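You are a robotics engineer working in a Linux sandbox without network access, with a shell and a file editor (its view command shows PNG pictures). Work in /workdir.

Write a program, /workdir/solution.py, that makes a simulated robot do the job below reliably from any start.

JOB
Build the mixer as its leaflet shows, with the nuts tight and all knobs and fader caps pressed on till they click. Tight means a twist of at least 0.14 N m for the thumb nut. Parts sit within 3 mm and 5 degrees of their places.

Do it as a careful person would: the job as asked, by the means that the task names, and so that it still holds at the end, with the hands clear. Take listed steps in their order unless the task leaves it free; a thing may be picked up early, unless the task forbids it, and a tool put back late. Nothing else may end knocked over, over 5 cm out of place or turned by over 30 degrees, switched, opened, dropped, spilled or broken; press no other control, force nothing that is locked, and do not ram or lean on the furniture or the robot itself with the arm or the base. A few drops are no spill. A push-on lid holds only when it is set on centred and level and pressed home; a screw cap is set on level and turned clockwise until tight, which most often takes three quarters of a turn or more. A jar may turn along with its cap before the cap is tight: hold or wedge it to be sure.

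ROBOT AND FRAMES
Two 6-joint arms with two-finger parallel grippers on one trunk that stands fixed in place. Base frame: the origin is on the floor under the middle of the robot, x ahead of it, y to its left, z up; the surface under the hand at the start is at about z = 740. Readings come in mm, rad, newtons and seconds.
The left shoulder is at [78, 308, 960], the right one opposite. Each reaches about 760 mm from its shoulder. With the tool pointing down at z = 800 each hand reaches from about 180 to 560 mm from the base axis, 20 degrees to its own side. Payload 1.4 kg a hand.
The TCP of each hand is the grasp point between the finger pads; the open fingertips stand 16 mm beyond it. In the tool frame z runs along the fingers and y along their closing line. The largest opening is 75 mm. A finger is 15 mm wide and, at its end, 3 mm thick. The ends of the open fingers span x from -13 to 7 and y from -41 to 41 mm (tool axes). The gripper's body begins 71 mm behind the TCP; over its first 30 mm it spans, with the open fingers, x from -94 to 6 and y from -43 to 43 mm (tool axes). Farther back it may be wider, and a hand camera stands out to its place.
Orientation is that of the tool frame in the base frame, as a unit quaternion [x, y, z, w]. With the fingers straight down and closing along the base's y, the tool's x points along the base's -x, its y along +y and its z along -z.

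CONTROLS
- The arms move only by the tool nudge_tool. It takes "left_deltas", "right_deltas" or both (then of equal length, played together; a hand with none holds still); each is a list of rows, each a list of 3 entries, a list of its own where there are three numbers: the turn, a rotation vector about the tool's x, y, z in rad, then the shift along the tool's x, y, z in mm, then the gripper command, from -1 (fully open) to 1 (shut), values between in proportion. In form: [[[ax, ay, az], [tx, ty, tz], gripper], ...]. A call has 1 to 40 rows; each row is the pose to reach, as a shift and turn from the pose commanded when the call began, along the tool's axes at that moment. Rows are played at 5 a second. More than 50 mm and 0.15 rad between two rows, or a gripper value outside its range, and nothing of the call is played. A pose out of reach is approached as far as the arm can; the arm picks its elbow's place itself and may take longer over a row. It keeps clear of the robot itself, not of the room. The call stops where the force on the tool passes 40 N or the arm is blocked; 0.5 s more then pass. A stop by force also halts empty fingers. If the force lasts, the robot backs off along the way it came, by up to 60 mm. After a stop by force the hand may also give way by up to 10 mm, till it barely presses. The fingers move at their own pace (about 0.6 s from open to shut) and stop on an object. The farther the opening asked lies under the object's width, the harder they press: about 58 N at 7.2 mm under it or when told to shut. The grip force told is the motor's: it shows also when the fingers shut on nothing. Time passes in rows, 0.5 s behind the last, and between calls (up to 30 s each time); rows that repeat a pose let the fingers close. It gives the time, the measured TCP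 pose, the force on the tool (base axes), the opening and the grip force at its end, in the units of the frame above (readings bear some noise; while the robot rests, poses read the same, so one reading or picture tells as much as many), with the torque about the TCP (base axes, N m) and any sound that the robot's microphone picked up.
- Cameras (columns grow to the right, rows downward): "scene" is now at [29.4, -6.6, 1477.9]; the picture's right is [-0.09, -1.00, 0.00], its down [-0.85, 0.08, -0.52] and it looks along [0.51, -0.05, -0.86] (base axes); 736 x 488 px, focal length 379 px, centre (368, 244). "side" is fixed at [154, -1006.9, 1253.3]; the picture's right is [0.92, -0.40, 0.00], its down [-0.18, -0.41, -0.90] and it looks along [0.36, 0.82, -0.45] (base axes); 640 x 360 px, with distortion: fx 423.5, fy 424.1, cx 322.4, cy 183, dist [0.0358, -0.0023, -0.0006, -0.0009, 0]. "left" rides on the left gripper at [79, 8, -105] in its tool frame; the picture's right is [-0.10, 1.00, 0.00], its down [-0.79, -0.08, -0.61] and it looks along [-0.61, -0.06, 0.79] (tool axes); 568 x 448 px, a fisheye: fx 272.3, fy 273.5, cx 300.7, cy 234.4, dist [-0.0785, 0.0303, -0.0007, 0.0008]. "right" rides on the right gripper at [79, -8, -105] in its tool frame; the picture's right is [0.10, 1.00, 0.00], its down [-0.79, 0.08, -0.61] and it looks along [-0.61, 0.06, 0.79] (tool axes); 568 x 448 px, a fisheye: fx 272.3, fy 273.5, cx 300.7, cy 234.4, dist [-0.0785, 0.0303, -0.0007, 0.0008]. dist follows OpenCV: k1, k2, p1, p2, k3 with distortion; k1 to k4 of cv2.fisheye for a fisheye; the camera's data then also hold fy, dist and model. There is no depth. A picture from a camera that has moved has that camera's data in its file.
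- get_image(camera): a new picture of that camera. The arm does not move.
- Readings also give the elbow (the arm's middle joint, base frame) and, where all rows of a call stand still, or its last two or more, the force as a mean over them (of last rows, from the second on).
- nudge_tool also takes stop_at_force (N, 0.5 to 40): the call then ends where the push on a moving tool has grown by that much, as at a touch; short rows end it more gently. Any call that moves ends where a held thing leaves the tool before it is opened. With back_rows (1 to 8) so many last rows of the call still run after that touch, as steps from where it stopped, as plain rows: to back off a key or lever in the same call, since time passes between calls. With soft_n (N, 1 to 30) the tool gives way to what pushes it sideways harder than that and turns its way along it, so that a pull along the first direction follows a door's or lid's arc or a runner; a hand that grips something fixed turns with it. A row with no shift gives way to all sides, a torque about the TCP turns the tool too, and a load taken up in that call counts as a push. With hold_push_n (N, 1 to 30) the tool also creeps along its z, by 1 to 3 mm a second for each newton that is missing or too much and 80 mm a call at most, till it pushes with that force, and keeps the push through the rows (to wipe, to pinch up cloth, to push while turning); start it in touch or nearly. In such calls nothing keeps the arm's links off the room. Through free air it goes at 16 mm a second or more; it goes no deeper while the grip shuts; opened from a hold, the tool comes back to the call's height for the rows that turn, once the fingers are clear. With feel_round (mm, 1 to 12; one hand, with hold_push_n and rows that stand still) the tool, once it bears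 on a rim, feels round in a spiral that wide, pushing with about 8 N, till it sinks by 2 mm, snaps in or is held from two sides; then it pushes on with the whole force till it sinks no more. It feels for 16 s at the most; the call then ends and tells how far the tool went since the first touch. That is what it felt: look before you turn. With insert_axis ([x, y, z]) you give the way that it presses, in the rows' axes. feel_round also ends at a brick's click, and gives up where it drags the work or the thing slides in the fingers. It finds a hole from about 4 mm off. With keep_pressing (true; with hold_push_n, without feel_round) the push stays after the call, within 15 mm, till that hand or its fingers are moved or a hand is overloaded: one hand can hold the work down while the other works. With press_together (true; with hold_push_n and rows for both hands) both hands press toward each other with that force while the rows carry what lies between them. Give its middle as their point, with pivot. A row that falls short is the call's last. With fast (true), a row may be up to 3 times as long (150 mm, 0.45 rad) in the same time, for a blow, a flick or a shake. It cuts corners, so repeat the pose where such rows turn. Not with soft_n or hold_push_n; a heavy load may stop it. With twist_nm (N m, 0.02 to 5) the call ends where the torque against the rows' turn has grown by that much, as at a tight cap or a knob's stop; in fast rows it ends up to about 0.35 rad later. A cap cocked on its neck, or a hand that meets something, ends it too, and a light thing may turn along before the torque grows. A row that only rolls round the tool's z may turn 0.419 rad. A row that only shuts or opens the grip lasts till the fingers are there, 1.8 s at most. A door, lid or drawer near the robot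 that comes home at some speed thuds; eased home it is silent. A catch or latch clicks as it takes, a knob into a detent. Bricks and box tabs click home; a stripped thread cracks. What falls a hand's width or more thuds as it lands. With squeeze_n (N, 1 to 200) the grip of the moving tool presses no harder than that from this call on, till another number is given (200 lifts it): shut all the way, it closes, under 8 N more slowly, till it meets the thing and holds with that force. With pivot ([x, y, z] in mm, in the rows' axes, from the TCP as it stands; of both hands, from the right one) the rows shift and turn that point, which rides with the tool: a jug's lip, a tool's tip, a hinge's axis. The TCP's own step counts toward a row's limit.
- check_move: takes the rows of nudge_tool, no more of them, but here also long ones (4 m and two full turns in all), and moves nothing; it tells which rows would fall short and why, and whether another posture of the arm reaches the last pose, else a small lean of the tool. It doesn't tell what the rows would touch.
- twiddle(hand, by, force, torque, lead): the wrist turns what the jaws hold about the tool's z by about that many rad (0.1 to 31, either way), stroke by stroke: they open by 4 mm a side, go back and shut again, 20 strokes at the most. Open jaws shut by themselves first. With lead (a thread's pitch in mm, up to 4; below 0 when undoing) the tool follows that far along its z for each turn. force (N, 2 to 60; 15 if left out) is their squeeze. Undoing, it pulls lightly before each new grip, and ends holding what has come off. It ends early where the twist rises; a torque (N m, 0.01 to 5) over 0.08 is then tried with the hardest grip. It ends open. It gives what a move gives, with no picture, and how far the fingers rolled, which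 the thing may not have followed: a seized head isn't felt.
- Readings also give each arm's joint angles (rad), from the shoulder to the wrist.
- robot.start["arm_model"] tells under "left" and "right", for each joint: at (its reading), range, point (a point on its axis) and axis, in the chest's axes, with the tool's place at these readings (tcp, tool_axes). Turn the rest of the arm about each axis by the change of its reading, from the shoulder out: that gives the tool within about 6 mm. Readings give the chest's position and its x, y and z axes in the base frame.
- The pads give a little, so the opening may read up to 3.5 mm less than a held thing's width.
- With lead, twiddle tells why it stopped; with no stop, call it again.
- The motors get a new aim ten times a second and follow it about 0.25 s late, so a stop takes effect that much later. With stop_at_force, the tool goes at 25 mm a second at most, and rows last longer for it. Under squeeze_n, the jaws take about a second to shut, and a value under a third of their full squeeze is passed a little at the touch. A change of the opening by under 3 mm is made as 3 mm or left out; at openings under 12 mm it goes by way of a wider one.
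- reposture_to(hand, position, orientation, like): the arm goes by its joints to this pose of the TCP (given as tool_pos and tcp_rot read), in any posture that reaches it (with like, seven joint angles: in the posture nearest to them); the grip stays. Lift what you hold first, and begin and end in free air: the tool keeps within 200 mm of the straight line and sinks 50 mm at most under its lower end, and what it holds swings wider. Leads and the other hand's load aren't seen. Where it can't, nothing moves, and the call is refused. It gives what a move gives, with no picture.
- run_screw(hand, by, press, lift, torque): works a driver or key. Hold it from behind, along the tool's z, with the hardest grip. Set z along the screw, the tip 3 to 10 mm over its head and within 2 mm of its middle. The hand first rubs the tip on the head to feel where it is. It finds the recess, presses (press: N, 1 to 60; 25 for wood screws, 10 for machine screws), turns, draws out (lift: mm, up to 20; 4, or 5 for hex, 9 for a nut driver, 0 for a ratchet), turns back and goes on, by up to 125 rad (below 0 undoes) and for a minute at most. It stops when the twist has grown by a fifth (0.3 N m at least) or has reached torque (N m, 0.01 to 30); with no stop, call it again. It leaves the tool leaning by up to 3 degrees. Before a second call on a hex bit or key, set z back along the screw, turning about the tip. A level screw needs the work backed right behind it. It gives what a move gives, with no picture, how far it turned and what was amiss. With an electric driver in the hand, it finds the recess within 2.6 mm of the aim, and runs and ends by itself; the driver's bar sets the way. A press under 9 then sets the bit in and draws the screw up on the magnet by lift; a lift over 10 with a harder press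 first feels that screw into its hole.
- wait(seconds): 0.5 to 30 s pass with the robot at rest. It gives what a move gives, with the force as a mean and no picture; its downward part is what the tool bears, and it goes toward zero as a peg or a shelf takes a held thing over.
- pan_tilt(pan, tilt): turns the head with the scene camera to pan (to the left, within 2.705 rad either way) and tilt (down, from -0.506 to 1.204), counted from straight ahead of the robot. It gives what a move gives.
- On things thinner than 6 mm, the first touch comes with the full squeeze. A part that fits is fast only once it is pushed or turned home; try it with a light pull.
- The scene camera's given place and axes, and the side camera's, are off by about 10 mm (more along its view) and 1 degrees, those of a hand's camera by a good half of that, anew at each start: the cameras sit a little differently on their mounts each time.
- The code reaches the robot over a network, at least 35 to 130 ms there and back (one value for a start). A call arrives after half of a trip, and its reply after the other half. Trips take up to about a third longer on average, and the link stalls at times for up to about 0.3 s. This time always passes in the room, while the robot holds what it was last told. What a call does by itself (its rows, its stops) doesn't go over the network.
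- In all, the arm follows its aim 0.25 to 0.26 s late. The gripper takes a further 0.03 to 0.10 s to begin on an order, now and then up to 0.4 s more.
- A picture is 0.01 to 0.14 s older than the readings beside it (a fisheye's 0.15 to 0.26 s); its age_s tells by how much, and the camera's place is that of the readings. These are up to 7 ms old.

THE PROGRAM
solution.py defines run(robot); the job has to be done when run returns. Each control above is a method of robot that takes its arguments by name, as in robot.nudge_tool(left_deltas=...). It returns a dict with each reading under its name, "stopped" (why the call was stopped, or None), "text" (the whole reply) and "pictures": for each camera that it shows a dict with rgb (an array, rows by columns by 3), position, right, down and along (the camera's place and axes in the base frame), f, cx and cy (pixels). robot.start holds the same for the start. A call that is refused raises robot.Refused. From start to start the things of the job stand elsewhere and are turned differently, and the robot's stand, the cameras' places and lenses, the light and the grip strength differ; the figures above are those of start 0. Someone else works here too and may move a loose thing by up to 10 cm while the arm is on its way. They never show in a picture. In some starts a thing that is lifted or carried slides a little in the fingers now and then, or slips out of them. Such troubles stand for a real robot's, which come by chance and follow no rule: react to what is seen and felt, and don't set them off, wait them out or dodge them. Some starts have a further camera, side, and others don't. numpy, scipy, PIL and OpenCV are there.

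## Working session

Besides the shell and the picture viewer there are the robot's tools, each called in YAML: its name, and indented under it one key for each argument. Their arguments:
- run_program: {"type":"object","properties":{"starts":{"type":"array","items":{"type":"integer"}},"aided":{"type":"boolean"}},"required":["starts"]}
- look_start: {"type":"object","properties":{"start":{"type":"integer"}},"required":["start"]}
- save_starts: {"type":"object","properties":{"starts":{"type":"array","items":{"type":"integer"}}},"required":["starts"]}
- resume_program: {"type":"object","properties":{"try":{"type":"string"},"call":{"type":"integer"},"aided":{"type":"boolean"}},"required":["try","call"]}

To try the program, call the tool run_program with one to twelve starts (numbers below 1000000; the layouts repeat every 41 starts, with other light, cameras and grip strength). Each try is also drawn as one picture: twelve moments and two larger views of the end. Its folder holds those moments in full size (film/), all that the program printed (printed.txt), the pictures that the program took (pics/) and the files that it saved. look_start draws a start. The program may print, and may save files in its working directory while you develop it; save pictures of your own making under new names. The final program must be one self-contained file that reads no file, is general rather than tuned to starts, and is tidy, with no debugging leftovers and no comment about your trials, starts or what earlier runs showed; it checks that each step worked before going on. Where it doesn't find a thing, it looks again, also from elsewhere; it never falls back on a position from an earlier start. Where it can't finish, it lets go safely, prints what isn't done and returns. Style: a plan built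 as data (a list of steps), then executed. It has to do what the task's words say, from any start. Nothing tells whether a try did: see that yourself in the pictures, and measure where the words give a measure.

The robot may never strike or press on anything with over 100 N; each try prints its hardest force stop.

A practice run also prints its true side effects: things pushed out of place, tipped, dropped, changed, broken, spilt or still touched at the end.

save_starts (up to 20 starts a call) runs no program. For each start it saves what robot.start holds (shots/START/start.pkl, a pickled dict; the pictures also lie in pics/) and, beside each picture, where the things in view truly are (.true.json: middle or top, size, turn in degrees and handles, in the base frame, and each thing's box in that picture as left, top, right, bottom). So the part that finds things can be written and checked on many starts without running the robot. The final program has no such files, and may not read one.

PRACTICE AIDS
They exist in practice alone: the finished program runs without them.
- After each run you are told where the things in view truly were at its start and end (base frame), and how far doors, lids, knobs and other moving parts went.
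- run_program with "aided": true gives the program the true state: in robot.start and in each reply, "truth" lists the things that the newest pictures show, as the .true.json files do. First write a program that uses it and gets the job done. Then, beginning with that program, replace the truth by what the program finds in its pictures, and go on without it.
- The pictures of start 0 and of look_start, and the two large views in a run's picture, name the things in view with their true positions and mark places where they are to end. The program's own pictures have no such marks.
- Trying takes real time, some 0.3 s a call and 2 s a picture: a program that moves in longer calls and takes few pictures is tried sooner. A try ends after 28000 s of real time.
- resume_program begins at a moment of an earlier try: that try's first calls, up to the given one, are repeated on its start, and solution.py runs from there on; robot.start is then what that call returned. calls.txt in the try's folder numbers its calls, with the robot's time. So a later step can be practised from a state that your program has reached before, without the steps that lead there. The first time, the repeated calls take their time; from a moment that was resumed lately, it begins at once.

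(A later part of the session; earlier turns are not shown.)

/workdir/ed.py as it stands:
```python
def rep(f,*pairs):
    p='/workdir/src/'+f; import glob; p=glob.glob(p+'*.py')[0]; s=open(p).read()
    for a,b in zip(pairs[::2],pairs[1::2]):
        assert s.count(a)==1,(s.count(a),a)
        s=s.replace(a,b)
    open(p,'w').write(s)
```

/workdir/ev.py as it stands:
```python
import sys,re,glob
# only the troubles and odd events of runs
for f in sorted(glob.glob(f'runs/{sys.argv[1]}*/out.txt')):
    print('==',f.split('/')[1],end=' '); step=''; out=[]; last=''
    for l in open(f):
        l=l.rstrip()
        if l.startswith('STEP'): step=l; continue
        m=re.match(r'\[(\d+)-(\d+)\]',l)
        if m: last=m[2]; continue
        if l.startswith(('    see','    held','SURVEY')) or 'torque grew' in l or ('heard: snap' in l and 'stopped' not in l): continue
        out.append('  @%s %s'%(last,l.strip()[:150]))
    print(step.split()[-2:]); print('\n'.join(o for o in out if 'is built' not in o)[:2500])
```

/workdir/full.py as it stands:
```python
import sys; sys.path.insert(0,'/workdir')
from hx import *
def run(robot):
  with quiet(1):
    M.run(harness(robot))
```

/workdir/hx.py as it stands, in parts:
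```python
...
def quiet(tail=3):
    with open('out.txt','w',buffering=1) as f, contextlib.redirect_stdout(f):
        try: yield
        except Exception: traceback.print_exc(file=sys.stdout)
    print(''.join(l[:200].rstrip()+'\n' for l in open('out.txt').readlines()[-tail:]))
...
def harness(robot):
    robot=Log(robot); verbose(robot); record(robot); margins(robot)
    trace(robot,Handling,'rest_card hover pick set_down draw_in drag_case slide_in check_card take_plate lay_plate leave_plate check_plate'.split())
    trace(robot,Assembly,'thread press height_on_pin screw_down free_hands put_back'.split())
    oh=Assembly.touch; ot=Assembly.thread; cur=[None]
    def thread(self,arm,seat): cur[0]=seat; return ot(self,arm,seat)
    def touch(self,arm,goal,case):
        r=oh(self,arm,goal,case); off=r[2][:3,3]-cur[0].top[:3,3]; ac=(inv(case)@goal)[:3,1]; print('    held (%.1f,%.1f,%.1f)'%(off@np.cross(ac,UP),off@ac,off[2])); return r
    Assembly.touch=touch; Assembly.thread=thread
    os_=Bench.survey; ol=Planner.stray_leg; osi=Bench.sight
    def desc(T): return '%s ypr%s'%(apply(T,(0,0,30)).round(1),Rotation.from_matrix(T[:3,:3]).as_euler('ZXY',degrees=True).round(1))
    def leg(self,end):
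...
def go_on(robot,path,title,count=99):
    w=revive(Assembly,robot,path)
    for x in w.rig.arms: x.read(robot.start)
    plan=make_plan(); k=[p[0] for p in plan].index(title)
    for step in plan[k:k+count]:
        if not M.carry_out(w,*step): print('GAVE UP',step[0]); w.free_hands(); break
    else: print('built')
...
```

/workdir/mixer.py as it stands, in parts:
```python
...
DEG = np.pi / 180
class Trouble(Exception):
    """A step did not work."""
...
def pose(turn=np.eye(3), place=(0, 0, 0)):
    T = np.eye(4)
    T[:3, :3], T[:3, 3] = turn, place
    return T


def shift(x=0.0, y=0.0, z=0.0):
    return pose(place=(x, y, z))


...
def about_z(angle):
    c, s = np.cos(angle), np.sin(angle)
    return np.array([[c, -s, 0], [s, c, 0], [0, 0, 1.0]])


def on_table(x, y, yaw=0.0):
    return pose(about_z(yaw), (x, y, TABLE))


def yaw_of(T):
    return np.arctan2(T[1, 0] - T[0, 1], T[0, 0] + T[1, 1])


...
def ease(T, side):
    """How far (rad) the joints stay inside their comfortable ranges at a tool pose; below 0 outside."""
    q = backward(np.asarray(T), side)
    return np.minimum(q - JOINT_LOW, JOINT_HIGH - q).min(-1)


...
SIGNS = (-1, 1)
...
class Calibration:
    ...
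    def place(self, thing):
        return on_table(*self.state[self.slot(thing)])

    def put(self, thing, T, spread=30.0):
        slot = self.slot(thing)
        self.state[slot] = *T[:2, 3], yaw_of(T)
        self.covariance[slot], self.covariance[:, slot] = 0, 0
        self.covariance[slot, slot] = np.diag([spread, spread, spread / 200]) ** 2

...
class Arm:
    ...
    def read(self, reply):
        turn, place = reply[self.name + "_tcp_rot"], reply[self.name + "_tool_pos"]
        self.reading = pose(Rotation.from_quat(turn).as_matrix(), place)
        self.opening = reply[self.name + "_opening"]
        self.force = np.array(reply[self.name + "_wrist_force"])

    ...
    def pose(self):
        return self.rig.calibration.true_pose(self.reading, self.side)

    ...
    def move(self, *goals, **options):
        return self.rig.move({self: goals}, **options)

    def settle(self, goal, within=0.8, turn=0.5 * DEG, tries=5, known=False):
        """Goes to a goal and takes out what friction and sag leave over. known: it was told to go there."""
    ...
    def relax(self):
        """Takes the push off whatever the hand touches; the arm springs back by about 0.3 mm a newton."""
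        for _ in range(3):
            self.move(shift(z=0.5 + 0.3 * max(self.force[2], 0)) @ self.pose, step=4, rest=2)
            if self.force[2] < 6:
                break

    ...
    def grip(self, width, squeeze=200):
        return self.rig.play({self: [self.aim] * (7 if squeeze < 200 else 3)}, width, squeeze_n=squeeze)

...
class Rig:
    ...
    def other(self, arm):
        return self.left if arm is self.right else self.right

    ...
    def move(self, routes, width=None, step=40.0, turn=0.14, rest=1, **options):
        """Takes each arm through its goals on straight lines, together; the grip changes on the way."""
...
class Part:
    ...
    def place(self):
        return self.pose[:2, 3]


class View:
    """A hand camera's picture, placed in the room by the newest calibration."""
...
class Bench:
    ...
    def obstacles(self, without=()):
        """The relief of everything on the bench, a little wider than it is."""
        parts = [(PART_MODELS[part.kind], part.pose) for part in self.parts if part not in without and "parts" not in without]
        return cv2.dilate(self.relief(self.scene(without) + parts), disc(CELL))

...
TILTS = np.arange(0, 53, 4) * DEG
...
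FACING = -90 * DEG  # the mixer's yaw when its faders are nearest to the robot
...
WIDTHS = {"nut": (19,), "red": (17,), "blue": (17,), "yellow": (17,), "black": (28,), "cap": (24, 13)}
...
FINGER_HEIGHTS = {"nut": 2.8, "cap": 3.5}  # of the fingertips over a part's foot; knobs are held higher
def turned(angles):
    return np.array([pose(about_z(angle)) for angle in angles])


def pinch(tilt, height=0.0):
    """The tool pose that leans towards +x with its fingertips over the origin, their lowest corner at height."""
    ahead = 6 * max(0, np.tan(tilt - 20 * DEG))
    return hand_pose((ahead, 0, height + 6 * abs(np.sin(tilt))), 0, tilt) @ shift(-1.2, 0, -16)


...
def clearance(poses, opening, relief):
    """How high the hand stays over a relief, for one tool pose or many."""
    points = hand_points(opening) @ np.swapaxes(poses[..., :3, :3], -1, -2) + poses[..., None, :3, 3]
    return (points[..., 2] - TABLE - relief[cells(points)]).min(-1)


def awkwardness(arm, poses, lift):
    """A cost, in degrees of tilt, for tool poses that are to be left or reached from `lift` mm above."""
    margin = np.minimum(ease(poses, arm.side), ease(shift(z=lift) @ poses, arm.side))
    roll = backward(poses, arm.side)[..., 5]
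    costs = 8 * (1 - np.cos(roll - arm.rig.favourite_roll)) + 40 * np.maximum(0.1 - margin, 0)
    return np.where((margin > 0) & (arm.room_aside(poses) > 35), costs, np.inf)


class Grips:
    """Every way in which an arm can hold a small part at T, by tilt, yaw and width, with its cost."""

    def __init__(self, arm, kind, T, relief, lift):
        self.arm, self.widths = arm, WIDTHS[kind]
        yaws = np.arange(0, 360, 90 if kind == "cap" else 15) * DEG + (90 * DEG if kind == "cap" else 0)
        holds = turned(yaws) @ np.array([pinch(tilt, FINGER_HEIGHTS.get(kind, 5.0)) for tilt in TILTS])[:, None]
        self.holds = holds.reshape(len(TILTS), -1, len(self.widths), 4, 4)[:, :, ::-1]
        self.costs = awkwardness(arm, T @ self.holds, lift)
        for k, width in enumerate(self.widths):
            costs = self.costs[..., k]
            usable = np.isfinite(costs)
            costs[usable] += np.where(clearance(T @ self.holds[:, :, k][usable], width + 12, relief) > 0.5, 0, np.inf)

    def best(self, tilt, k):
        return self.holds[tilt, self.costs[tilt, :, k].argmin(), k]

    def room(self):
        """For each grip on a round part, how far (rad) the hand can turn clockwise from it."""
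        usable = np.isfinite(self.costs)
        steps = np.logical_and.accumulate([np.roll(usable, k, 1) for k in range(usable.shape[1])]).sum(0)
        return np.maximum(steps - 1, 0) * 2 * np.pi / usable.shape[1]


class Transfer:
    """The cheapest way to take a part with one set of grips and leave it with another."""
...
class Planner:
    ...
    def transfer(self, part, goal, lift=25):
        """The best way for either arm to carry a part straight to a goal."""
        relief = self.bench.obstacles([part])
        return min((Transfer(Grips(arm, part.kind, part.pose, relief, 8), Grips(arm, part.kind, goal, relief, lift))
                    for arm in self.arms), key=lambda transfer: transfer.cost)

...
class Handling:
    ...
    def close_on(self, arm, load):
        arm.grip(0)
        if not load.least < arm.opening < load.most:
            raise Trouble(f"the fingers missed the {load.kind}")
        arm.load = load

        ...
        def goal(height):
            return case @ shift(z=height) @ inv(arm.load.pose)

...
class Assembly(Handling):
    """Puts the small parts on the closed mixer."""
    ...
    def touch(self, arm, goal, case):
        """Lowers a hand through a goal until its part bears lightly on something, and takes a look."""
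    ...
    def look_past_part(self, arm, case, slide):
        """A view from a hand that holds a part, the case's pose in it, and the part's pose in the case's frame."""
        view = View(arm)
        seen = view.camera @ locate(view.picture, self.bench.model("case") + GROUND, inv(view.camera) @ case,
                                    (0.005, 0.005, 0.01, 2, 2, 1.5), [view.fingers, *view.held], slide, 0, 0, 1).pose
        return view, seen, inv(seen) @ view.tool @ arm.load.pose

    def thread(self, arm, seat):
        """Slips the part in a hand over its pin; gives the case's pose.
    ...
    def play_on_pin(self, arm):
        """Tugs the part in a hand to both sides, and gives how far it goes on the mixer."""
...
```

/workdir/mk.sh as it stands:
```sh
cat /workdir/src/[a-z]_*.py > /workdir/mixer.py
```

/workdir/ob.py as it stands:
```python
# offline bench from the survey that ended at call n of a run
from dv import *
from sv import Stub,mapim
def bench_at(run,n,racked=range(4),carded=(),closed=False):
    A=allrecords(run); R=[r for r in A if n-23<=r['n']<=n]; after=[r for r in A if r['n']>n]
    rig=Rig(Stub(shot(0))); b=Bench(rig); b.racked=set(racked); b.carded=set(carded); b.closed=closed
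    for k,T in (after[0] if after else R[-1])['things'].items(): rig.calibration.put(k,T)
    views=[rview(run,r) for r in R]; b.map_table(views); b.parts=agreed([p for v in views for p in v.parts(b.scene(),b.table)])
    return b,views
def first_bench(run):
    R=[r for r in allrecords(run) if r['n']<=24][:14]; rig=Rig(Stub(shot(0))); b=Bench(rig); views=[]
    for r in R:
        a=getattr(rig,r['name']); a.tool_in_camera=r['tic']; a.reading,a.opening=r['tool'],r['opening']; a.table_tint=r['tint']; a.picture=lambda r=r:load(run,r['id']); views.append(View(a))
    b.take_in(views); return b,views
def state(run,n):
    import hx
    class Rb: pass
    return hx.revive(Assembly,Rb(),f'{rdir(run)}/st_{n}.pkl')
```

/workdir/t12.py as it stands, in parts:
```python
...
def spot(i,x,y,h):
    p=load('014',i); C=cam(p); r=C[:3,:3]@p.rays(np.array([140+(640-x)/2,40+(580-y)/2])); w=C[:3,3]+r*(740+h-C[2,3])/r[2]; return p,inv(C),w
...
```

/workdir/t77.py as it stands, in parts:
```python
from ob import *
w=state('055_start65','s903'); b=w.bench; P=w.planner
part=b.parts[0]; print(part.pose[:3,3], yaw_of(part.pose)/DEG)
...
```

View /workdir/v/a.png

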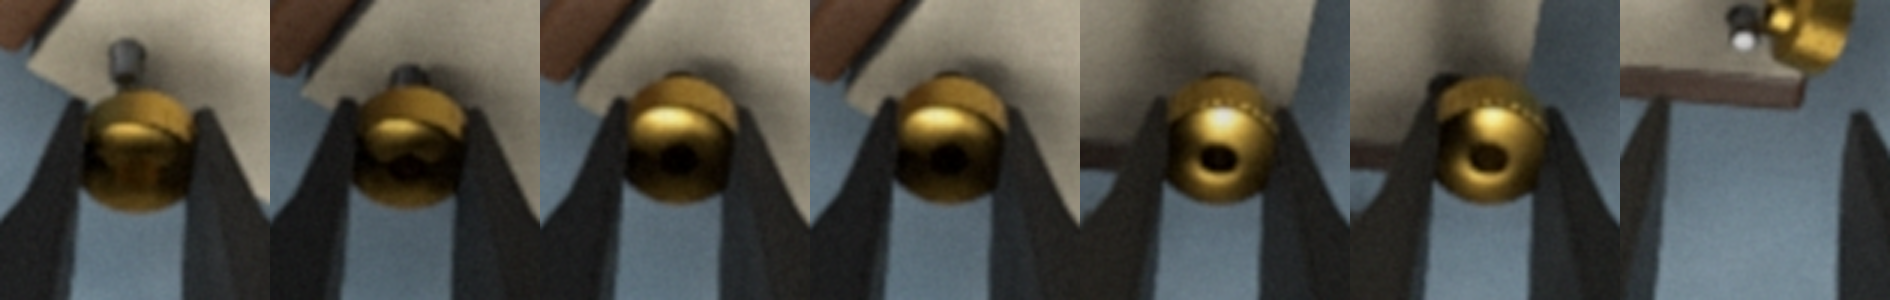

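```bash
cd /workdir; cat > e.py <<'E'
from ed import rep
rep('i','''        if not seat.fast and self.play_on_pin(arm) > 60:
            raise Trouble(f"the {seat.kind} part is beside its pin")
''','',
'''    def play_on_pin(self, arm):
        """Tugs the part in a hand to both sides, and gives how far it goes on the mixer."""
        arm.relax()
        start, places = arm.pose, []
        for side in SIGNS:
            arm.move(start @ shift(y=7 * side), step=3.6, rest=2)
            places.append(self.look_past_part(arm, self.bench.place("case"), 16)[2][:3, 3])
        arm.move(start @ shift(y=-1), step=3.6)
        return (places[1] - places[0]) @ (inv(self.bench.place("case")) @ start)[:3, 1]

''','',
'''    def fit_nut(self, seat):
''','''    def seek_flats(self, arm):
        """Grips a nut anew until the fingers lie on flats of its knurl; held by corners, it rolls away at a touch."""
        load, relief = arm.load, self.bench.obstacles()
        for hand in arm.pose @ load.pose @ turned(np.array([15, -15, 30, -30, 8, -8]) * DEG) @ inv(load.pose):
            if arm.opening > NUT_FLATS and ease(hand, arm.side) > 0 and clearance(hand, 30, relief) > 0:
                arm.load = None
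                arm.grip(30)
                arm.settle(hand, 1.2, 1.5 * DEG, 3)
                self.close_on(arm, load)

    def play_on_stud(self, arm, case):
        """Tugs the nut in a hand to both sides, and gives how far it goes on the mixer."""
        arm.relax()
        start, places = arm.pose, []
        for side in SIGNS:
            arm.move(start @ shift(y=6.5 * side), step=3.4, rest=2)
            places.append(self.look_past_part(arm, case, 16)[2][:3, 3])
        arm.move(start @ shift(y=-1), step=4)
        return (places[1] - places[0]) @ (inv(case) @ start)[:3, 1]

    def fit_nut(self, seat):
''','''            home = self.thread(arm, seat) @ seat.home
''','''            self.seek_flats(arm)
            case = self.thread(arm, seat)
            home = case @ seat.home
''','''twist_nm=0.3)
''','''twist_nm=0.3)
            if self.play_on_stud(arm, case) > 2.5:
                raise Trouble("the nut has not caught on its stud")
''','''TIGHTENING =''','''NUT_FLATS = 17.35  # the most that the fingers read on a nut's flats
TIGHTENING =''',
'''                if norm(off[:2]) < 3.5:
''','''                if norm(off[:2]) < 3.5 and (seat.kind != "nut" or off[2] > -4.5):
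''')
rep('g','''        options = [(part, Transfer(Grips(end.arm, part.kind, part.pose, self.bench.obstacles([part]), 8), end))
                   for part in self.bench.parts if part.kind == seat.kind for end in ends]
        if not options:
            raise Trouble(f"no {seat.kind} part is to be seen")
''','''        options = [(part, Transfer(Grips(end.arm, part.kind, part.pose, self.bench.obstacles([part]), 8), end))
                   for part in self.bench.likely_parts(seat.kind) for end in ends]
''')
rep('f','''    def notice(self, view):''','''    def likely_parts(self, kind):
        """The loose parts of a kind, but for those that were seen far less surely than others."""
        parts = [part for part in self.parts if part.kind == kind]
        if not parts:
            raise Trouble(f"no {kind} part is to be seen")
        return [part for part in parts if part.weight >= min(1, 0.3 * max(other.weight for other in parts))]

    def notice(self, view):''')
rep('i','''for part in self.bench.parts if part.kind == seat.kind]''','''for part in self.bench.likely_parts(seat.kind)]''')
E
python3 e.py; sh mk.sh
cat > t85.py <<'E'
from ob import *
w=state('055_start65','s903'); b=w.bench; P=w.planner; b.parts=[]
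b.calibration.put('rack',on_table(600,500,0))
for cx,cy in((410,-30),(450,20)):
  case=on_table(cx,cy,FACING); b.calibration.put('case',case); relief=b.obstacles()
  for kind,yaws in(('red',[0]),('black',[0]),('cap',range(0,180,20))):
    row=[]
    for name,base,out in [('front',(x,-91),(0,-1)) for x in(-130,-70,0,70,130)]+[('back',(x,91),(0,1)) for x in(-130,-70,0,70,130)]+[('side',(s*137,y),(s,0)) for s in SIGNS for y in(-70,0,70)]:
        worst=0
        for yaw in yaws:
            for d in range(100,8,-4):
                T=case@shift(*(np.add(base,np.multiply(out,d))))@pose(about_z(yaw*DEG))
                if not any(np.isfinite(Grips(a,kind,T,relief,8).costs).any() for a in w.rig.arms): worst=max(worst,d); break
        row.append('%s%d'%(name[0],worst))
    print(cx,kind,*row)
E
time python3 t85.py
```

```text
410 red f0 f16 f16 f16 f0 b0 b24 b20 b12 b0 s0 s0 s0 s0 s0 s0
410 black f0 f16 f16 f16 f0 b0 b24 b28 b12 b0 s0 s0 s0 s0 s0 s0
410 cap f100 f100 f100 f100 f100 b100 b100 b100 b100 b24 s20 s20 s20 s20 s20 s20
450 red f0 f0 f0 f0 f0 b16 b28 b100 b36 b20 s0 s0 s0 s0 s0 s0
450 black f0 f0 f0 f0 f0 b12 b28 b100 b36 b16 s0 s0 s0 s0 s0 s0
450 cap f16 f16 f16 f16 f16 b100 b100 b100 b100 b100 s20 s20 s20 s20 s20 s20
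real	0m13.397s
user	0m13.413s
sys	0m0.052s
```

```bash
cd /workdir; grep -n "Grips(\|\.width\b" src/[ghi]*.py | cut -c1-170
```

```text
src/g_planning.py:85:        self.arm, self.cost, self.width = start.arm, costs[tilt, k], start.widths[k]
src/g_planning.py:153:        return min((Transfer(Grips(arm, part.kind, part.pose, relief, 8), Grips(arm, part.kind, goal, relief, lift))
src/g_planning.py:158:        grips = Grips(arm, seat.kind, self.bench.place("case") @ seat.home, relief, 30)
src/g_planning.py:169:        options = [(part, Transfer(Grips(end.arm, part.kind, part.pose, self.bench.obstacles([part]), 8), end))
src/g_planning.py:178:            grips = Grips(arm, "nut", home, relief, 30)
src/h_work.py:96:        self.look_for(arm, part, part.pose @ transfer.take, transfer.width + 12)
src/h_work.py:101:        self.close_on(arm, Load(part.kind, PART_MODELS[part.kind], transfer.leave, transfer.width - 4.5, transfer.width + 3))
src/i_parts.py:201:                self.let_go(arm, max(arm.width, min(arm.opening + 13, FULL_OPENING)))
```

```bash
cd /workdir; cat > e.py <<'E'
from ed import rep
rep('g','''    """Every way in which an arm can hold a small part at T, by tilt, yaw and width, with its cost."""

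    def __init__(self, arm, kind, T, relief, lift):
        self.arm, self.widths = arm, WIDTHS[kind]
        yaws = np.arange(0, 360, 90 if kind == "cap" else 15) * DEG + (90 * DEG if kind == "cap" else 0)
        holds = turned(yaws) @ np.array([pinch(tilt, FINGER_HEIGHTS.get(kind, 5.0)) for tilt in TILTS])[:, None]
        self.holds = holds.reshape(len(TILTS), -1, len(self.widths), 4, 4)[:, :, ::-1]
        self.costs = awkwardness(arm, T @ self.holds, lift)
        for k, width in enumerate(self.widths):
            costs = self.costs[..., k]
            usable = np.isfinite(costs)
            costs[usable] += np.where(clearance(T @ self.holds[:, :, k][usable], width + 12, relief) > 0.5, 0, np.inf)

    def best(self, tilt, k):
        return self.holds[tilt, self.costs[tilt, :, k].argmin(), k]
''','''    """Every way in which an arm can hold a small part at T, by tilt, yaw and width, with its cost.

    skews: angles (degrees) at which the fingers may come at a cap's long sides; it turns square as they shut.
    """

    def __init__(self, arm, kind, T, relief, lift, skews=(0,)):
        self.arm, self.widths = arm, WIDTHS[kind]
        if kind == "cap":
            yaws = np.array([(half, half + 90 + skew) for half in (0, 180) for skew in skews])
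        else:
            yaws = np.arange(0, 360, 15)[:, None]
        askew = abs((yaws + 45) % 90 - 45) * (kind == "cap")
        pinches = np.array([pinch(tilt, FINGER_HEIGHTS.get(kind, 5.0)) for tilt in TILTS])
        self.holds = turned(yaws.ravel() * DEG).reshape(*yaws.shape, 4, 4) @ pinches[:, None, None]
        self.openings = np.add(self.widths, 12) + 0.3 * askew
        self.costs = awkwardness(arm, T @ self.holds, lift) + 7 * askew
        for opening in np.unique(self.openings):
            usable = np.isfinite(self.costs) & (self.openings == opening)
            self.costs[usable] += np.where(clearance(T @ self.holds[usable], opening, relief) > 0.5, 0, np.inf)
''','''        self.arm, self.cost, self.width = start.arm, costs[tilt, k], start.widths[k]
        self.take, self.leave = start.best(tilt, k), end.best(tilt, k)
''','''        first, last = (grips.costs[tilt, :, k].argmin() for grips in (start, end))
        self.arm, self.cost, self.width, self.opening = start.arm, costs[tilt, k], start.widths[k], start.openings[first, k]
        self.take, self.leave = start.holds[tilt, first, k], end.holds[tilt, last, k]
''','''        """The best way for either arm to carry a part straight to a goal."""
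        relief = self.bench.obstacles([part])
        return min((Transfer(Grips(arm, part.kind, part.pose, relief, 8), Grips(arm, part.kind, goal, relief, lift))
''','''        """The best way for either arm to stand a part on another spot."""
        relief, skews = self.bench.obstacles([part]), range(-40, 41, 10)
        return min((Transfer(Grips(arm, part.kind, part.pose, relief, 8, skews), Grips(arm, part.kind, goal, relief, lift))
''')
rep('h','transfer.take, transfer.width + 12)','transfer.take, transfer.opening)')
E
python3 e.py; sh mk.sh
cat > solution.py <<'E'
import sys; sys.path.insert(0,'/workdir')
from hx import *
def run(robot):
  with quiet(1):
    robot=harness(robot)
    op=Assembly.pick
    def pick(self,part,t):
        print('opening',t.opening,'yaw',yaw_of(t.take)/DEG); op(self,part,t); print(t.arm.opening); View(t.arm)
    Assembly.pick=pick
    go_on(robot,'/workdir/runs/055_start65/st_877.pkl','fader cap 3',5)
E
```

```text
(no output)
```

resume_program:
  try: "055_start65"
  call: 877

```text
start 65: the program ran to its end; ended at 1905 s after 61 calls; force stops 0; side effects: none; picture: runs/058_start65/film.png
truly, at the start (base frame, mm): mixer case middle [541.0, -95.0, 770.0], turned 91.0 degrees; channel card middle [566.0, 287.0, 776.0], turned -105.0 degrees; channel card middle [531.0, 159.0, 776.0], turned -105.0 degrees; channel card middle [554.0, 244.0, 776.0], turned -105.0 degrees; main card middle [543.0, 202.0, 776.0], turned -105.0 degrees; faceplate middle [578.0, -443.0, 758.0], turned 109.0 degrees; thumb nut middle [284.0, 78.0, 746.0], turned -12.0 degrees; thumb nut middle [325.0, 116.0, 746.0], turned 163.0 degrees; thumb nut middle [385.0, -111.0, 746.0], turned 64.0 degrees; thumb nut middle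 [328.0, -355.0, 746.0], turned -171.0 degrees; red knob middle [328.0, -25.0, 749.0], turned -136.0 degrees; red knob middle [377.0, 138.0, 749.0], turned -96.0 degrees; red knob middle [388.0, -291.0, 749.0], turned -106.0 degrees; blue knob middle [329.0, 34.0, 749.0], turned 124.0 degrees; blue knob middle [373.0, -229.0, 749.0], turned 35.0 degrees; blue knob middle [328.0, 249.0, 749.0], turned -60.0 degrees
truly, at the end (base frame, mm): mixer case middle [421.0, -20.0, 770.0], turned -90.0 degrees; channel card middle [421.0, 48.0, 778.0], turned -90.0 degrees; channel card middle [421.0, -43.0, 778.0], turned -90.0 degrees; channel card middle [421.0, 2.0, 778.0], turned -90.0 degrees; main card middle [422.0, -90.0, 778.0], turned -90.0 degrees; faceplate middle [422.0, -20.0, 808.0], turned -90.0 degrees; thumb nut middle [498.0, -131.0, 799.0], turned -104.0 degrees; thumb nut middle [497.0, 91.0, 799.0], turned -163.0 degrees; thumb nut middle [346.0, -132.0, 799.0], turned 3.0 degrees; thumb nut middle [345.0, 90.0, 799.0], turned -100.0 degrees; red knob middle [473.0, -43.0, 803.0], turned -106.0 degrees; red knob middle [473.0, 49.0, 803.0], turned -51.0 degrees; red knob middle [473.0, 3.0, 803.0], turned -167.0 degrees; blue knob middle [435.0, -43.0, 803.0], turned 34.0 degrees; blue knob middle [435.0, 2.0, 803.0], turned 109.0 degrees; blue knob middle [435.0, 48.0, 803.0], turned -74.0 degrees
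built
```

```bash
cd /workdir; grep -v "    see " runs/058_start65/out.txt | cut -c1-160
```

```text
STEP fader cap 3 #0 t0
opening 31.0 yaw 0.0
[0-7] pick cap(288,-121) T(l,149,w13,tilt0) -> 
12.2
[8-17] set_down L(op26.3) (337.9,-26.8,792.0;-90.2) -> 
opening 25.0 yaw 0.0
[17-26] pick cap(339,-27) T(r,3,w13,tilt0) -> 
12.2
[27-31] hover R(op12.2) case (23.0,-38.0,63.0;0.0) 12 2.00 -> (405.6,-26.7,739.7;-90.1)
    held (-0.2,4.5,-1.0)
    held (-1.5,1.6,0.0)
    held (0.3,-1.6,-0.0)
    held (-0.6,-0.1,-8.5)
[27-48] thread R(op12.2) cap@23,-38 -> (405.6,-26.7,739.7;-90.1)
    #50  heard: snap
[48-50] press R(op12.2) (367.2,-50.2,812.0;52.0) 0 -> True
[54-54] height_on_pin vr (20.9,-26.9,239.0;173.3) cap@23,-38 -> -0.21
STEP last look #54 t1883
[57-57] height_on_pin vl (-6.5,-93.1,253.6;-145.1) nut@-111,-76 -> 0.64
[57-57] height_on_pin vl (-6.5,-93.1,253.6;-145.1) nut@-111,76 -> -1.38
[57-57] height_on_pin vl (-6.5,-93.1,253.6;-145.1) nut@111,-76 -> 0.08
[57-57] height_on_pin vl (-6.5,-93.1,253.6;-145.1) nut@111,76 -> 
[57-57] height_on_pin vl (-6.5,-93.1,253.6;-145.1) red@-69,52 -> -1.10
[57-57] height_on_pin vl (-6.5,-93.1,253.6;-145.1) red@-23,52 -> -1.21
[57-57] height_on_pin vl (-6.5,-93.1,253.6;-145.1) red@23,52 -> -1.13
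[57-57] height_on_pin vl (-6.5,-93.1,253.6;-145.1) blue@-69,14 -> -1.14
[57-57] height_on_pin vl (-6.5,-93.1,253.6;-145.1) blue@-23,14 -> -0.90
[57-57] height_on_pin vl (-6.5,-93.1,253.6;-145.1) blue@23,14 -> -0.16
[57-57] height_on_pin vl (-6.5,-93.1,253.6;-145.1) black@69,-36 -> -0.31
[57-57] height_on_pin vl (-6.5,-93.1,253.6;-145.1) yellow@69,52 -> 
[57-57] height_on_pin vl (-6.5,-93.1,253.6;-145.1) cap@-69,-38 -> -0.42
[57-57] height_on_pin vl (-6.5,-93.1,253.6;-145.1) cap@-23,-38 -> 0.46
[57-57] height_on_pin vl (-6.5,-93.1,253.6;-145.1) cap@23,-38 -> -0.41
[60-60] height_on_pin vr (9.4,-88.9,263.9;147.2) nut@111,76 -> -0.62
[60-60] height_on_pin vr (9.4,-88.9,263.9;147.2) yellow@69,52 -> -0.16
built
```

```bash
cd /workdir; cp full.py solution.py; python3 - <<'E'
s=open('hx.py').read()
s=s.replace("'thread press height_on_pin screw_down free_hands put_back'","'thread press height_on_pin screw_down free_hands put_back seek_flats play_on_stud'")
open('hx.py','w').write(s)
E
```

```text
(no output)
```

run_program:
  starts: [85,86,87,88,89,90,92,93]
  aided: true

```text
start 85: the program ran to its end; ended at 2282 s after 1148 calls; force stops 0; side effects: none; picture: runs/059_start85/film.png
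truly, at the start (base frame, mm): mixer case middle [628.0, 120.0, 770.0], turned -96.0 degrees; channel card middle [619.0, 438.0, 776.0], turned -92.0 degrees; channel card middle [615.0, 306.0, 776.0], turned -92.0 degrees; channel card middle [618.0, 394.0, 776.0], turned -92.0 degrees; main card middle [617.0, 350.0, 776.0], turned -92.0 degrees; faceplate middle [628.0, -239.0, 758.0], turned 95.0 degrees; thumb nut middle [395.0, 446.0, 746.0], turned -150.0 degrees; thumb nut middle [394.0, 4.0, 746.0], turned 177.0 degrees; thumb nut middle [466.0, -3.0, 746.0], turned -85.0 degrees; thumb nut middle [493.0, -264.0, 746.0], turned -164.0 degrees; red knob middle [607.0, 521.0, 749.0], turned -87.0 degrees; red knob middle [495.0, 171.0, 749.0], turned -56.0 degrees; red knob middle [382.0, -64.0, 749.0], turned -127.0 degrees; blue knob middle [496.0, 367.0, 749.0], turned -11.0 degrees; blue knob middle [467.0, 75.0, 749.0], turned 119.0 degrees; blue knob middle [494.0, 295.0, 749.0], turned 159.0 degrees
truly, at the end (base frame, mm): mixer case middle [436.0, 44.0, 770.0], turned -90.0 degrees; channel card middle [435.0, 113.0, 778.0], turned -90.0 degrees; channel card middle [436.0, 21.0, 778.0], turned -90.0 degrees; channel card middle [435.0, 67.0, 778.0], turned -90.0 degrees; main card middle [436.0, -25.0, 778.0], turned -90.0 degrees; faceplate middle [435.0, 45.0, 808.0], turned -90.0 degrees; thumb nut middle [359.0, 154.0, 799.0], turned -157.0 degrees; thumb nut middle [511.0, 156.0, 799.0], turned -129.0 degrees; thumb nut middle [361.0, -68.0, 799.0], turned 76.0 degrees; thumb nut middle [513.0, -66.0, 799.0], turned -133.0 degrees; red knob middle [488.0, 22.0, 803.0], turned -146.0 degrees; red knob middle [487.0, 114.0, 803.0], turned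 -40.0 degrees; red knob middle [487.0, 67.0, 803.0], turned -111.0 degrees; blue knob middle [450.0, 22.0, 803.0], turned 5.0 degrees; blue knob middle [449.0, 67.0, 803.0], turned 120.0 degrees; blue knob middle [449.0, 114.0, 803.0], turned 129.0 degrees
The mixer is built.

start 86: the program ran to its end; ended at 2330 s after 1199 calls; force stops 0; side effects: none; picture: runs/059_start86/film.png
truly, at the start (base frame, mm): mixer case middle [675.0, -14.0, 770.0], turned -95.0 degrees; channel card middle [650.0, 355.0, 776.0], turned -89.0 degrees; channel card middle [653.0, 223.0, 776.0], turned -89.0 degrees; channel card middle [651.0, 311.0, 776.0], turned -89.0 degrees; main card middle [652.0, 267.0, 776.0], turned -89.0 degrees; faceplate middle [760.0, -406.0, 758.0], turned 40.0 degrees; thumb nut middle [444.0, 172.0, 746.0], turned -15.0 degrees; thumb nut middle [479.0, 123.0, 746.0], turned 175.0 degrees; thumb nut middle [439.0, 23.0, 746.0], turned 36.0 degrees; thumb nut middle [451.0, -285.0, 746.0], turned 57.0 degrees; red knob middle [427.0, 128.0, 749.0], turned 143.0 degrees; red knob middle [532.0, 392.0, 749.0], turned 116.0 degrees; red knob middle [493.0, -247.0, 749.0], turned -136.0 degrees; blue knob middle [440.0, -162.0, 749.0], turned 127.0 degrees; blue knob middle [521.0, -59.0, 749.0], turned -40.0 degrees; blue knob middle [444.0, -49.0, 749.0], turned 83.0 degrees
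truly, at the end (base frame, mm): mixer case middle [483.0, 0.0, 770.0], turned -91.0 degrees; channel card middle [483.0, 69.0, 778.0], turned -91.0 degrees; channel card middle [482.0, -23.0, 778.0], turned -91.0 degrees; channel card middle [484.0, 22.0, 778.0], turned -91.0 degrees; main card middle [483.0, -69.0, 778.0], turned -91.0 degrees; faceplate middle [484.0, -1.0, 808.0], turned -91.0 degrees; thumb nut middle [560.0, 110.0, 799.0], turned -41.0 degrees; thumb nut middle [408.0, 111.0, 799.0], turned -172.0 degrees; thumb nut middle [558.0, -112.0, 799.0], turned 99.0 degrees; thumb nut middle [406.0, -111.0, 800.0], turned 12.0 degrees; red knob middle [535.0, 68.0, 803.0], turned 141.0 degrees; red knob middle [536.0, 22.0, 803.0], turned 71.0 degrees; red knob middle [534.0, -24.0, 803.0], turned -106.0 degrees; blue knob middle [497.0, 69.0, 803.0], turned 156.0 degrees; blue knob middle [498.0, 22.0, 803.0], turned -145.0 degrees; blue knob middle [496.0, -23.0, 803.0], turned 85.0 degrees
The mixer is built.

start 87: the program ran to its end; ended at 1998 s after 987 calls; force stops 0; side effects: none; picture: runs/059_start87/film.png
truly, at the start (base frame, mm): mixer case middle [626.0, 53.0, 770.0], turned -86.0 degrees; channel card middle [626.0, 402.0, 776.0], turned -85.0 degrees; channel card middle [638.0, 271.0, 776.0], turned -85.0 degrees; channel card middle [630.0, 358.0, 776.0], turned -85.0 degrees; main card middle [634.0, 314.0, 776.0], turned -85.0 degrees; faceplate middle [576.0, -275.0, 758.0], turned 89.0 degrees; thumb nut middle [457.0, 367.0, 746.0], turned 121.0 degrees; thumb nut middle [428.0, 69.0, 746.0], turned 86.0 degrees; thumb nut middle [368.0, -291.0, 746.0], turned 98.0 degrees; thumb nut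 middle [457.0, -428.0, 746.0], turned 6.0 degrees; red knob middle [494.0, 91.0, 749.0], turned -37.0 degrees; red knob middle [413.0, 399.0, 749.0], turned 107.0 degrees; red knob middle [408.0, -56.0, 749.0], turned 88.0 degrees; blue knob middle [575.0, 480.0, 749.0], turned -149.0 degrees; blue knob middle [585.0, -121.0, 749.0], turned -100.0 degrees; blue knob middle [514.0, 520.0, 749.0], turned -3.0 degrees
truly, at the end (base frame, mm): mixer case middle [441.0, 12.0, 770.0], turned -91.0 degrees; channel card middle [442.0, 80.0, 778.0], turned -91.0 degrees; channel card middle [441.0, -12.0, 778.0], turned -91.0 degrees; channel card middle [441.0, 34.0, 778.0], turned -91.0 degrees; main card middle [440.0, -57.0, 778.0], turned -91.0 degrees; faceplate middle [442.0, 11.0, 808.0], turned -91.0 degrees; thumb nut middle [518.0, 122.0, 799.0], turned 96.0 degrees; thumb nut middle [366.0, 123.0, 799.0], turned 107.0 degrees; thumb nut middle [363.0, -99.0, 799.0], turned -145.0 degrees; thumb nut middle [515.0, -100.0, 799.0], turned 46.0 degrees; red knob middle [493.0, 33.0, 803.0], turned 85.0 degrees; red knob middle [494.0, 80.0, 803.0], turned 153.0 degrees; red knob middle [493.0, -13.0, 803.0], turned 90.0 degrees; blue knob middle [455.0, -12.0, 803.0], turned 150.0 degrees; blue knob middle [455.0, 34.0, 803.0], turned -10.0 degrees; blue knob middle [456.0, 80.0, 803.0], turned -63.0 degrees
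The mixer is built.

start 88: the program ran to its end; ended at 2043 s after 991 calls; force stops 0; side effects: none; picture: runs/059_start88/film.png
truly, at the start (base frame, mm): mixer case middle [561.0, 29.0, 770.0], turned -90.0 degrees; channel card middle [597.0, 356.0, 776.0], turned -92.0 degrees; channel card middle [594.0, 224.0, 776.0], turned -92.0 degrees; channel card middle [596.0, 312.0, 776.0], turned -92.0 degrees; main card middle [595.0, 268.0, 776.0], turned -92.0 degrees; faceplate middle [548.0, -319.0, 758.0], turned -11.0 degrees; thumb nut middle [466.0, 350.0, 746.0], turned -167.0 degrees; thumb nut middle [393.0, 371.0, 746.0], turned -32.0 degrees; thumb nut middle [439.0, -37.0, 746.0], turned -102.0 degrees; thumb nut middle [409.0, -160.0, 746.0], turned 125.0 degrees; red knob middle [411.0, 121.0, 749.0], turned 149.0 degrees; red knob middle [455.0, 257.0, 749.0], turned -24.0 degrees; red knob middle [404.0, -106.0, 749.0], turned 9.0 degrees; blue knob middle [422.0, 18.0, 749.0], turned -91.0 degrees; blue knob middle [571.0, -138.0, 749.0], turned 46.0 degrees; blue knob middle [363.0, -11.0, 749.0], turned -147.0 degrees
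truly, at the end (base frame, mm): mixer case middle [418.0, 1.0, 770.0], turned -89.0 degrees; channel card middle [416.0, 69.0, 778.0], turned -89.0 degrees; channel card middle [418.0, -22.0, 778.0], turned -89.0 degrees; channel card middle [418.0, 24.0, 778.0], turned -89.0 degrees; main card middle [419.0, -68.0, 778.0], turned -89.0 degrees; faceplate middle [418.0, 0.0, 808.0], turned -89.0 degrees; thumb nut middle [340.0, 111.0, 799.0], turned -116.0 degrees; thumb nut middle [492.0, 113.0, 799.0], turned -143.0 degrees; thumb nut middle [343.0, -111.0, 799.0], turned -144.0 degrees; thumb nut middle [495.0, -109.0, 799.0], turned 148.0 degrees; red knob middle [470.0, 25.0, 803.0], turned 60.0 degrees; red knob middle [468.0, 70.0, 803.0], turned 6.0 degrees; red knob middle [470.0, -21.0, 803.0], turned -80.0 degrees; blue knob middle [432.0, 24.0, 803.0], turned -60.0 degrees; blue knob middle [432.0, -22.0, 803.0], turned -88.0 degrees; blue knob middle [430.0, 70.0, 803.0], turned -134.0 degrees
The mixer is built.

start 89: the program ran to its end; ended at 1829 s after 902 calls; force stops 0; side effects: none; picture: runs/059_start89/film.png
truly, at the start (base frame, mm): mixer case middle [596.0, 14.0, 770.0], turned -89.0 degrees; channel card middle [579.0, 363.0, 776.0], turned -92.0 degrees; channel card middle [574.0, 231.0, 776.0], turned -92.0 degrees; channel card middle [578.0, 319.0, 776.0], turned -92.0 degrees; main card middle [576.0, 275.0, 776.0], turned -92.0 degrees; faceplate middle [744.0, -406.0, 758.0], turned -95.0 degrees; thumb nut middle [454.0, 222.0, 746.0], turned -88.0 degrees; thumb nut middle [401.0, 208.0, 746.0], turned 56.0 degrees; thumb nut middle [452.0, -88.0, 746.0], turned 82.0 degrees; thumb nut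 middle [475.0, -354.0, 746.0], turned 153.0 degrees; red knob middle [382.0, 113.0, 749.0], turned -2.0 degrees; red knob middle [380.0, 261.0, 749.0], turned 33.0 degrees; red knob middle [402.0, -167.0, 749.0], turned -149.0 degrees; blue knob middle [697.0, 328.0, 749.0], turned -92.0 degrees; blue knob middle [500.0, -158.0, 749.0], turned -164.0 degrees; blue knob middle [429.0, 103.0, 749.0], turned 170.0 degrees
truly, at the end (base frame, mm): mixer case middle [438.0, 3.0, 770.0], turned -90.0 degrees; channel card middle [438.0, 72.0, 778.0], turned -90.0 degrees; channel card middle [438.0, -20.0, 778.0], turned -90.0 degrees; channel card middle [438.0, 26.0, 778.0], turned -90.0 degrees; main card middle [438.0, -66.0, 778.0], turned -90.0 degrees; faceplate middle [439.0, 3.0, 808.0], turned -90.0 degrees; thumb nut middle [514.0, 114.0, 799.0], turned -102.0 degrees; thumb nut middle [362.0, 114.0, 799.0], turned 62.0 degrees; thumb nut middle [362.0, -108.0, 799.0], turned 170.0 degrees; thumb nut middle [514.0, -108.0, 799.0], turned -176.0 degrees; red knob middle [490.0, 72.0, 803.0], turned 74.0 degrees; red knob middle [490.0, 26.0, 803.0], turned 124.0 degrees; red knob middle [490.0, -20.0, 803.0], turned 16.0 degrees; blue knob middle [452.0, -20.0, 803.0], turned 146.0 degrees; blue knob middle [452.0, 26.0, 803.0], turned 151.0 degrees; blue knob middle [452.0, 72.0, 803.0], turned 171.0 degrees
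The mixer is built.

start 90: the program ran to its end; ended at 2025 s after 975 calls; force stops 0; side effects: none; picture: runs/059_start90/film.png
truly, at the start (base frame, mm): mixer case middle [592.0, 95.0, 770.0], turned -96.0 degrees; channel card middle [548.0, 423.0, 776.0], turned -92.0 degrees; channel card middle [543.0, 292.0, 776.0], turned -92.0 degrees; channel card middle [547.0, 379.0, 776.0], turned -92.0 degrees; main card middle [545.0, 335.0, 776.0], turned -92.0 degrees; faceplate middle [625.0, -300.0, 758.0], turned -171.0 degrees; thumb nut middle [329.0, 186.0, 746.0], turned -136.0 degrees; thumb nut middle [430.0, 249.0, 746.0], turned -151.0 degrees; thumb nut middle [363.0, -207.0, 746.0], turned 138.0 degrees; thumb nut middle [414.0, -304.0, 746.0], turned -113.0 degrees; red knob middle [397.0, 386.0, 749.0], turned 121.0 degrees; red knob middle [406.0, 334.0, 749.0], turned -97.0 degrees; red knob middle [398.0, -108.0, 749.0], turned 54.0 degrees; blue knob middle [528.0, 484.0, 749.0], turned 55.0 degrees; blue knob middle [458.0, -90.0, 749.0], turned -149.0 degrees; blue knob middle [362.0, 325.0, 749.0], turned 37.0 degrees
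truly, at the end (base frame, mm): mixer case middle [406.0, -8.0, 770.0], turned -90.0 degrees; channel card middle [405.0, 61.0, 778.0], turned -90.0 degrees; channel card middle [406.0, -31.0, 778.0], turned -90.0 degrees; channel card middle [405.0, 15.0, 778.0], turned -90.0 degrees; main card middle [406.0, -77.0, 778.0], turned -90.0 degrees; faceplate middle [405.0, -7.0, 808.0], turned -90.0 degrees; thumb nut middle [481.0, 104.0, 799.0], turned -133.0 degrees; thumb nut middle [329.0, 103.0, 799.0], turned -161.0 degrees; thumb nut middle [482.0, -118.0, 799.0], turned 120.0 degrees; thumb nut middle [330.0, -119.0, 799.0], turned -4.0 degrees; red knob middle [457.0, 61.0, 803.0], turned 92.0 degrees; red knob middle [457.0, 15.0, 803.0], turned 145.0 degrees; red knob middle [458.0, -31.0, 803.0], turned 131.0 degrees; blue knob middle [419.0, 15.0, 803.0], turned -93.0 degrees; blue knob middle [420.0, -31.0, 803.0], turned -176.0 degrees; blue knob middle [419.0, 61.0, 803.0], turned -6.0 degrees
The mixer is built.

start 92: the program ran to its end; ended at 577 s after 403 calls; force stops 1, the hardest at 40 N; side effects: none; picture: runs/059_start92/film.png
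truly, at the start (base frame, mm): mixer case middle [622.0, 4.0, 770.0], turned 76.0 degrees; channel card middle [627.0, 383.0, 776.0], turned -75.0 degrees; channel card middle [661.0, 255.0, 776.0], turned -75.0 degrees; channel card middle [639.0, 340.0, 776.0], turned -75.0 degrees; main card middle [650.0, 298.0, 776.0], turned -75.0 degrees; faceplate middle [673.0, -339.0, 758.0], turned -117.0 degrees; thumb nut middle [406.0, 168.0, 746.0], turned -79.0 degrees; thumb nut middle [463.0, 183.0, 746.0], turned -93.0 degrees; thumb nut middle [499.0, -210.0, 746.0], turned 146.0 degrees; thumb nut middle [501.0, -269.0, 746.0], turned -100.0 degrees; red knob middle [375.0, 292.0, 749.0], turned -67.0 degrees; red knob middle [508.0, 349.0, 749.0], turned -15.0 degrees; red knob middle [508.0, -319.0, 749.0], turned 105.0 degrees; blue knob middle [507.0, 429.0, 749.0], turned 22.0 degrees; blue knob middle [492.0, -382.0, 749.0], turned -76.0 degrees; blue knob middle [523.0, 476.0, 749.0], turned -145.0 degrees
truly, at the end (base frame, mm): mixer case middle [428.0, 0.0, 770.0], turned -90.0 degrees; channel card middle [428.0, 69.0, 778.0], turned -90.0 degrees; channel card middle [428.0, -23.0, 778.0], turned -90.0 degrees; channel card middle [428.0, 23.0, 778.0], turned -90.0 degrees; main card middle [428.0, -69.0, 778.0], turned -90.0 degrees; faceplate middle [603.0, -278.0, 768.0], turned -112.0 degrees; thumb nut middle [368.0, 355.0, 746.0], turned -51.0 degrees; thumb nut middle [429.0, 250.0, 746.0], turned -91.0 degrees; thumb nut middle [499.0, -210.0, 746.0], turned 146.0 degrees; thumb nut middle [501.0, -269.0, 746.0], turned -100.0 degrees; red knob middle [375.0, 292.0, 749.0], turned -67.0 degrees; red knob middle [508.0, 349.0, 749.0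], turned -15.0 degrees; red knob middle [508.0, -319.0, 749.0], turned 105.0 degrees; blue knob middle [507.0, 429.0, 749.0], turned 22.0 degrees; blue knob middle [492.0, -382.0, 749.0], turned -76.0 degrees; blue knob middle [523.0, 476.0, 749.0], turned -145.0 degrees
Not done: faceplate, thumb nut 1, thumb nut 2, thumb nut 3, thumb nut 4, red gain knob 1, red gain knob 2, red gain knob 3, blue tone knob 1, blue tone knob 2, blue tone knob 3, black main knob, yello

start 93: the program ran to its end; ended at 2314 s after 1255 calls; force stops 0; side effects: none; picture: runs/059_start93/film.png
truly, at the start (base frame, mm): mixer case middle [612.0, -64.0, 770.0], turned -99.0 degrees; channel card middle [595.0, 289.0, 776.0], turned -95.0 degrees; channel card middle [583.0, 158.0, 776.0], turned -95.0 degrees; channel card middle [591.0, 245.0, 776.0], turned -95.0 degrees; main card middle [587.0, 202.0, 776.0], turned -95.0 degrees; faceplate middle [608.0, -406.0, 758.0], turned -79.0 degrees; thumb nut middle [603.0, 357.0, 746.0], turned -35.0 degrees; thumb nut middle [435.0, 105.0, 746.0], turned 180.0 degrees; thumb nut middle [419.0, -72.0, 746.0], turned -149.0 degrees; thumb nut middle [434.0, -215.0, 746.0], turned 172.0 degrees; red knob middle [457.0, 161.0, 749.0], turned -130.0 degrees; red knob middle [458.0, 307.0, 749.0], turned 53.0 degrees; red knob middle [448.0, 11.0, 749.0], turned -45.0 degrees; blue knob middle [405.0, 38.0, 749.0], turned -161.0 degrees; blue knob middle [394.0, -142.0, 749.0], turned 35.0 degrees; blue knob middle [384.0, 313.0, 749.0], turned 137.0 degrees
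truly, at the end (base frame, mm): mixer case middle [434.0, -26.0, 770.0], turned -93.0 degrees; channel card middle [437.0, 43.0, 778.0], turned -93.0 degrees; channel card middle [433.0, -49.0, 778.0], turned -93.0 degrees; channel card middle [435.0, -3.0, 778.0], turned -93.0 degrees; main card middle [431.0, -95.0, 778.0], turned -93.0 degrees; faceplate middle [435.0, -26.0, 808.0], turned -93.0 degrees; thumb nut middle [505.0, -140.0, 799.0], turned -169.0 degrees; thumb nut middle [515.0, 81.0, 799.0], turned 86.0 degrees; thumb nut middle [363.0, 88.0, 799.0], turned -94.0 degrees; thumb nut middle [353.0, -133.0, 799.0], turned -102.0 degrees; red knob middle [485.0, -51.0, 803.0], turned -163.0 degrees; red knob middle [489.0, 41.0, 803.0], turned 126.0 degrees; red knob middle [487.0, -6.0, 803.0], turned -92.0 degrees; blue knob middle [447.0, -49.0, 803.0], turned -20.0 degrees; blue knob middle [449.0, -4.0, 803.0], turned 138.0 degrees; blue knob middle [451.0, 42.0, 803.0], turned 150.0 degrees
The mixer is built.
```

```bash
cd /workdir; python3 ev.py 059 | cut -c1-230 | head -70
```

```text
== 059_start85 ['#1141', 't2260']
  @189 grip #191 9.1
  @210 grip #213 9.1
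  @235 grip #238 9.1
  @256 grip #259 1.0
== 059_start86 ['#1164', 't2260']
  @164 grip #167 9.2
  @188 grip #191 9.1
  @212 grip #214 9.1
  @230 grip #233 1.0
  @573 #593 stopped in row 20 (right hand): the held thing left the tool; the commanded pose is now the measured one
  @1170 last look: not seen in place: red
== 059_start87 ['#980', 't1976']
  @48 case in front of the robot: the yellow part is not where it was
  @201 grip #203 9.4
  @220 grip #222 9.4
  @251 grip #254 9.4
  @272 grip #275 1.1
== 059_start88 ['#984', 't2022']
  @188 grip #190 9.2
  @207 grip #209 9.2
  @238 grip #241 9.1
  @261 grip #263 1.0
  @357 thumb nut 1: the nut has not caught on its stud
== 059_start89 ['#895', 't1808']
  @123 grip #125 9.2
  @143 grip #145 9.2
  @162 grip #164 9.2
  @186 grip #189 1.0
== 059_start90 ['#968', 't2004']
  @62 case in front of the robot: the cap part is not where it was
  @165 grip #168 9.0
  @185 grip #188 9.3
  @206 grip #208 9.3
  @230 grip #232 1.2
== 059_start92 ['#255', 't379']
  @73 #77 stopped in row 4 (left hand): the force on the tool passed its limit at 40 N (the readings are from after the stop); the commanded pose is now the
  @172 grip #175 9.1
  @201 grip #204 9.1
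  @221 grip #224 9.1
  @242 grip #244 1.0
  @264 #268 stopped in row 14 (right hand): the held thing left the tool; the commanded pose is now the measured one
  @268 faceplate: the plate slipped out of the right hand
  @270 faceplate: the plate is not to be seen
  @293 faceplate: the plate is not to be seen
  @315 faceplate: the plate is not to be seen
  @337 faceplate: the plate is not to be seen
  @359 faceplate: the plate is not to be seen
  @381 faceplate: the plate is not to be seen
  @403 Not done: faceplate, thumb nut 1, thumb nut 2, thumb nut 3, thumb nut 4, red gain knob 1, red gain knob 2, red gain knob 3, blue tone knob 1, blue ton
== 059_start93 ['#1248', 't2292']
  @113 case in front of the robot: the left hand met something
  @200 grip #203 9.1
  @228 grip #231 9.1
  @254 grip #257 9.1
  @276 grip #278 1.1
  @368 thumb nut 1: the nut part does not go over its pin
  @711 thumb nut 4: the nut part does not meet its pin
```

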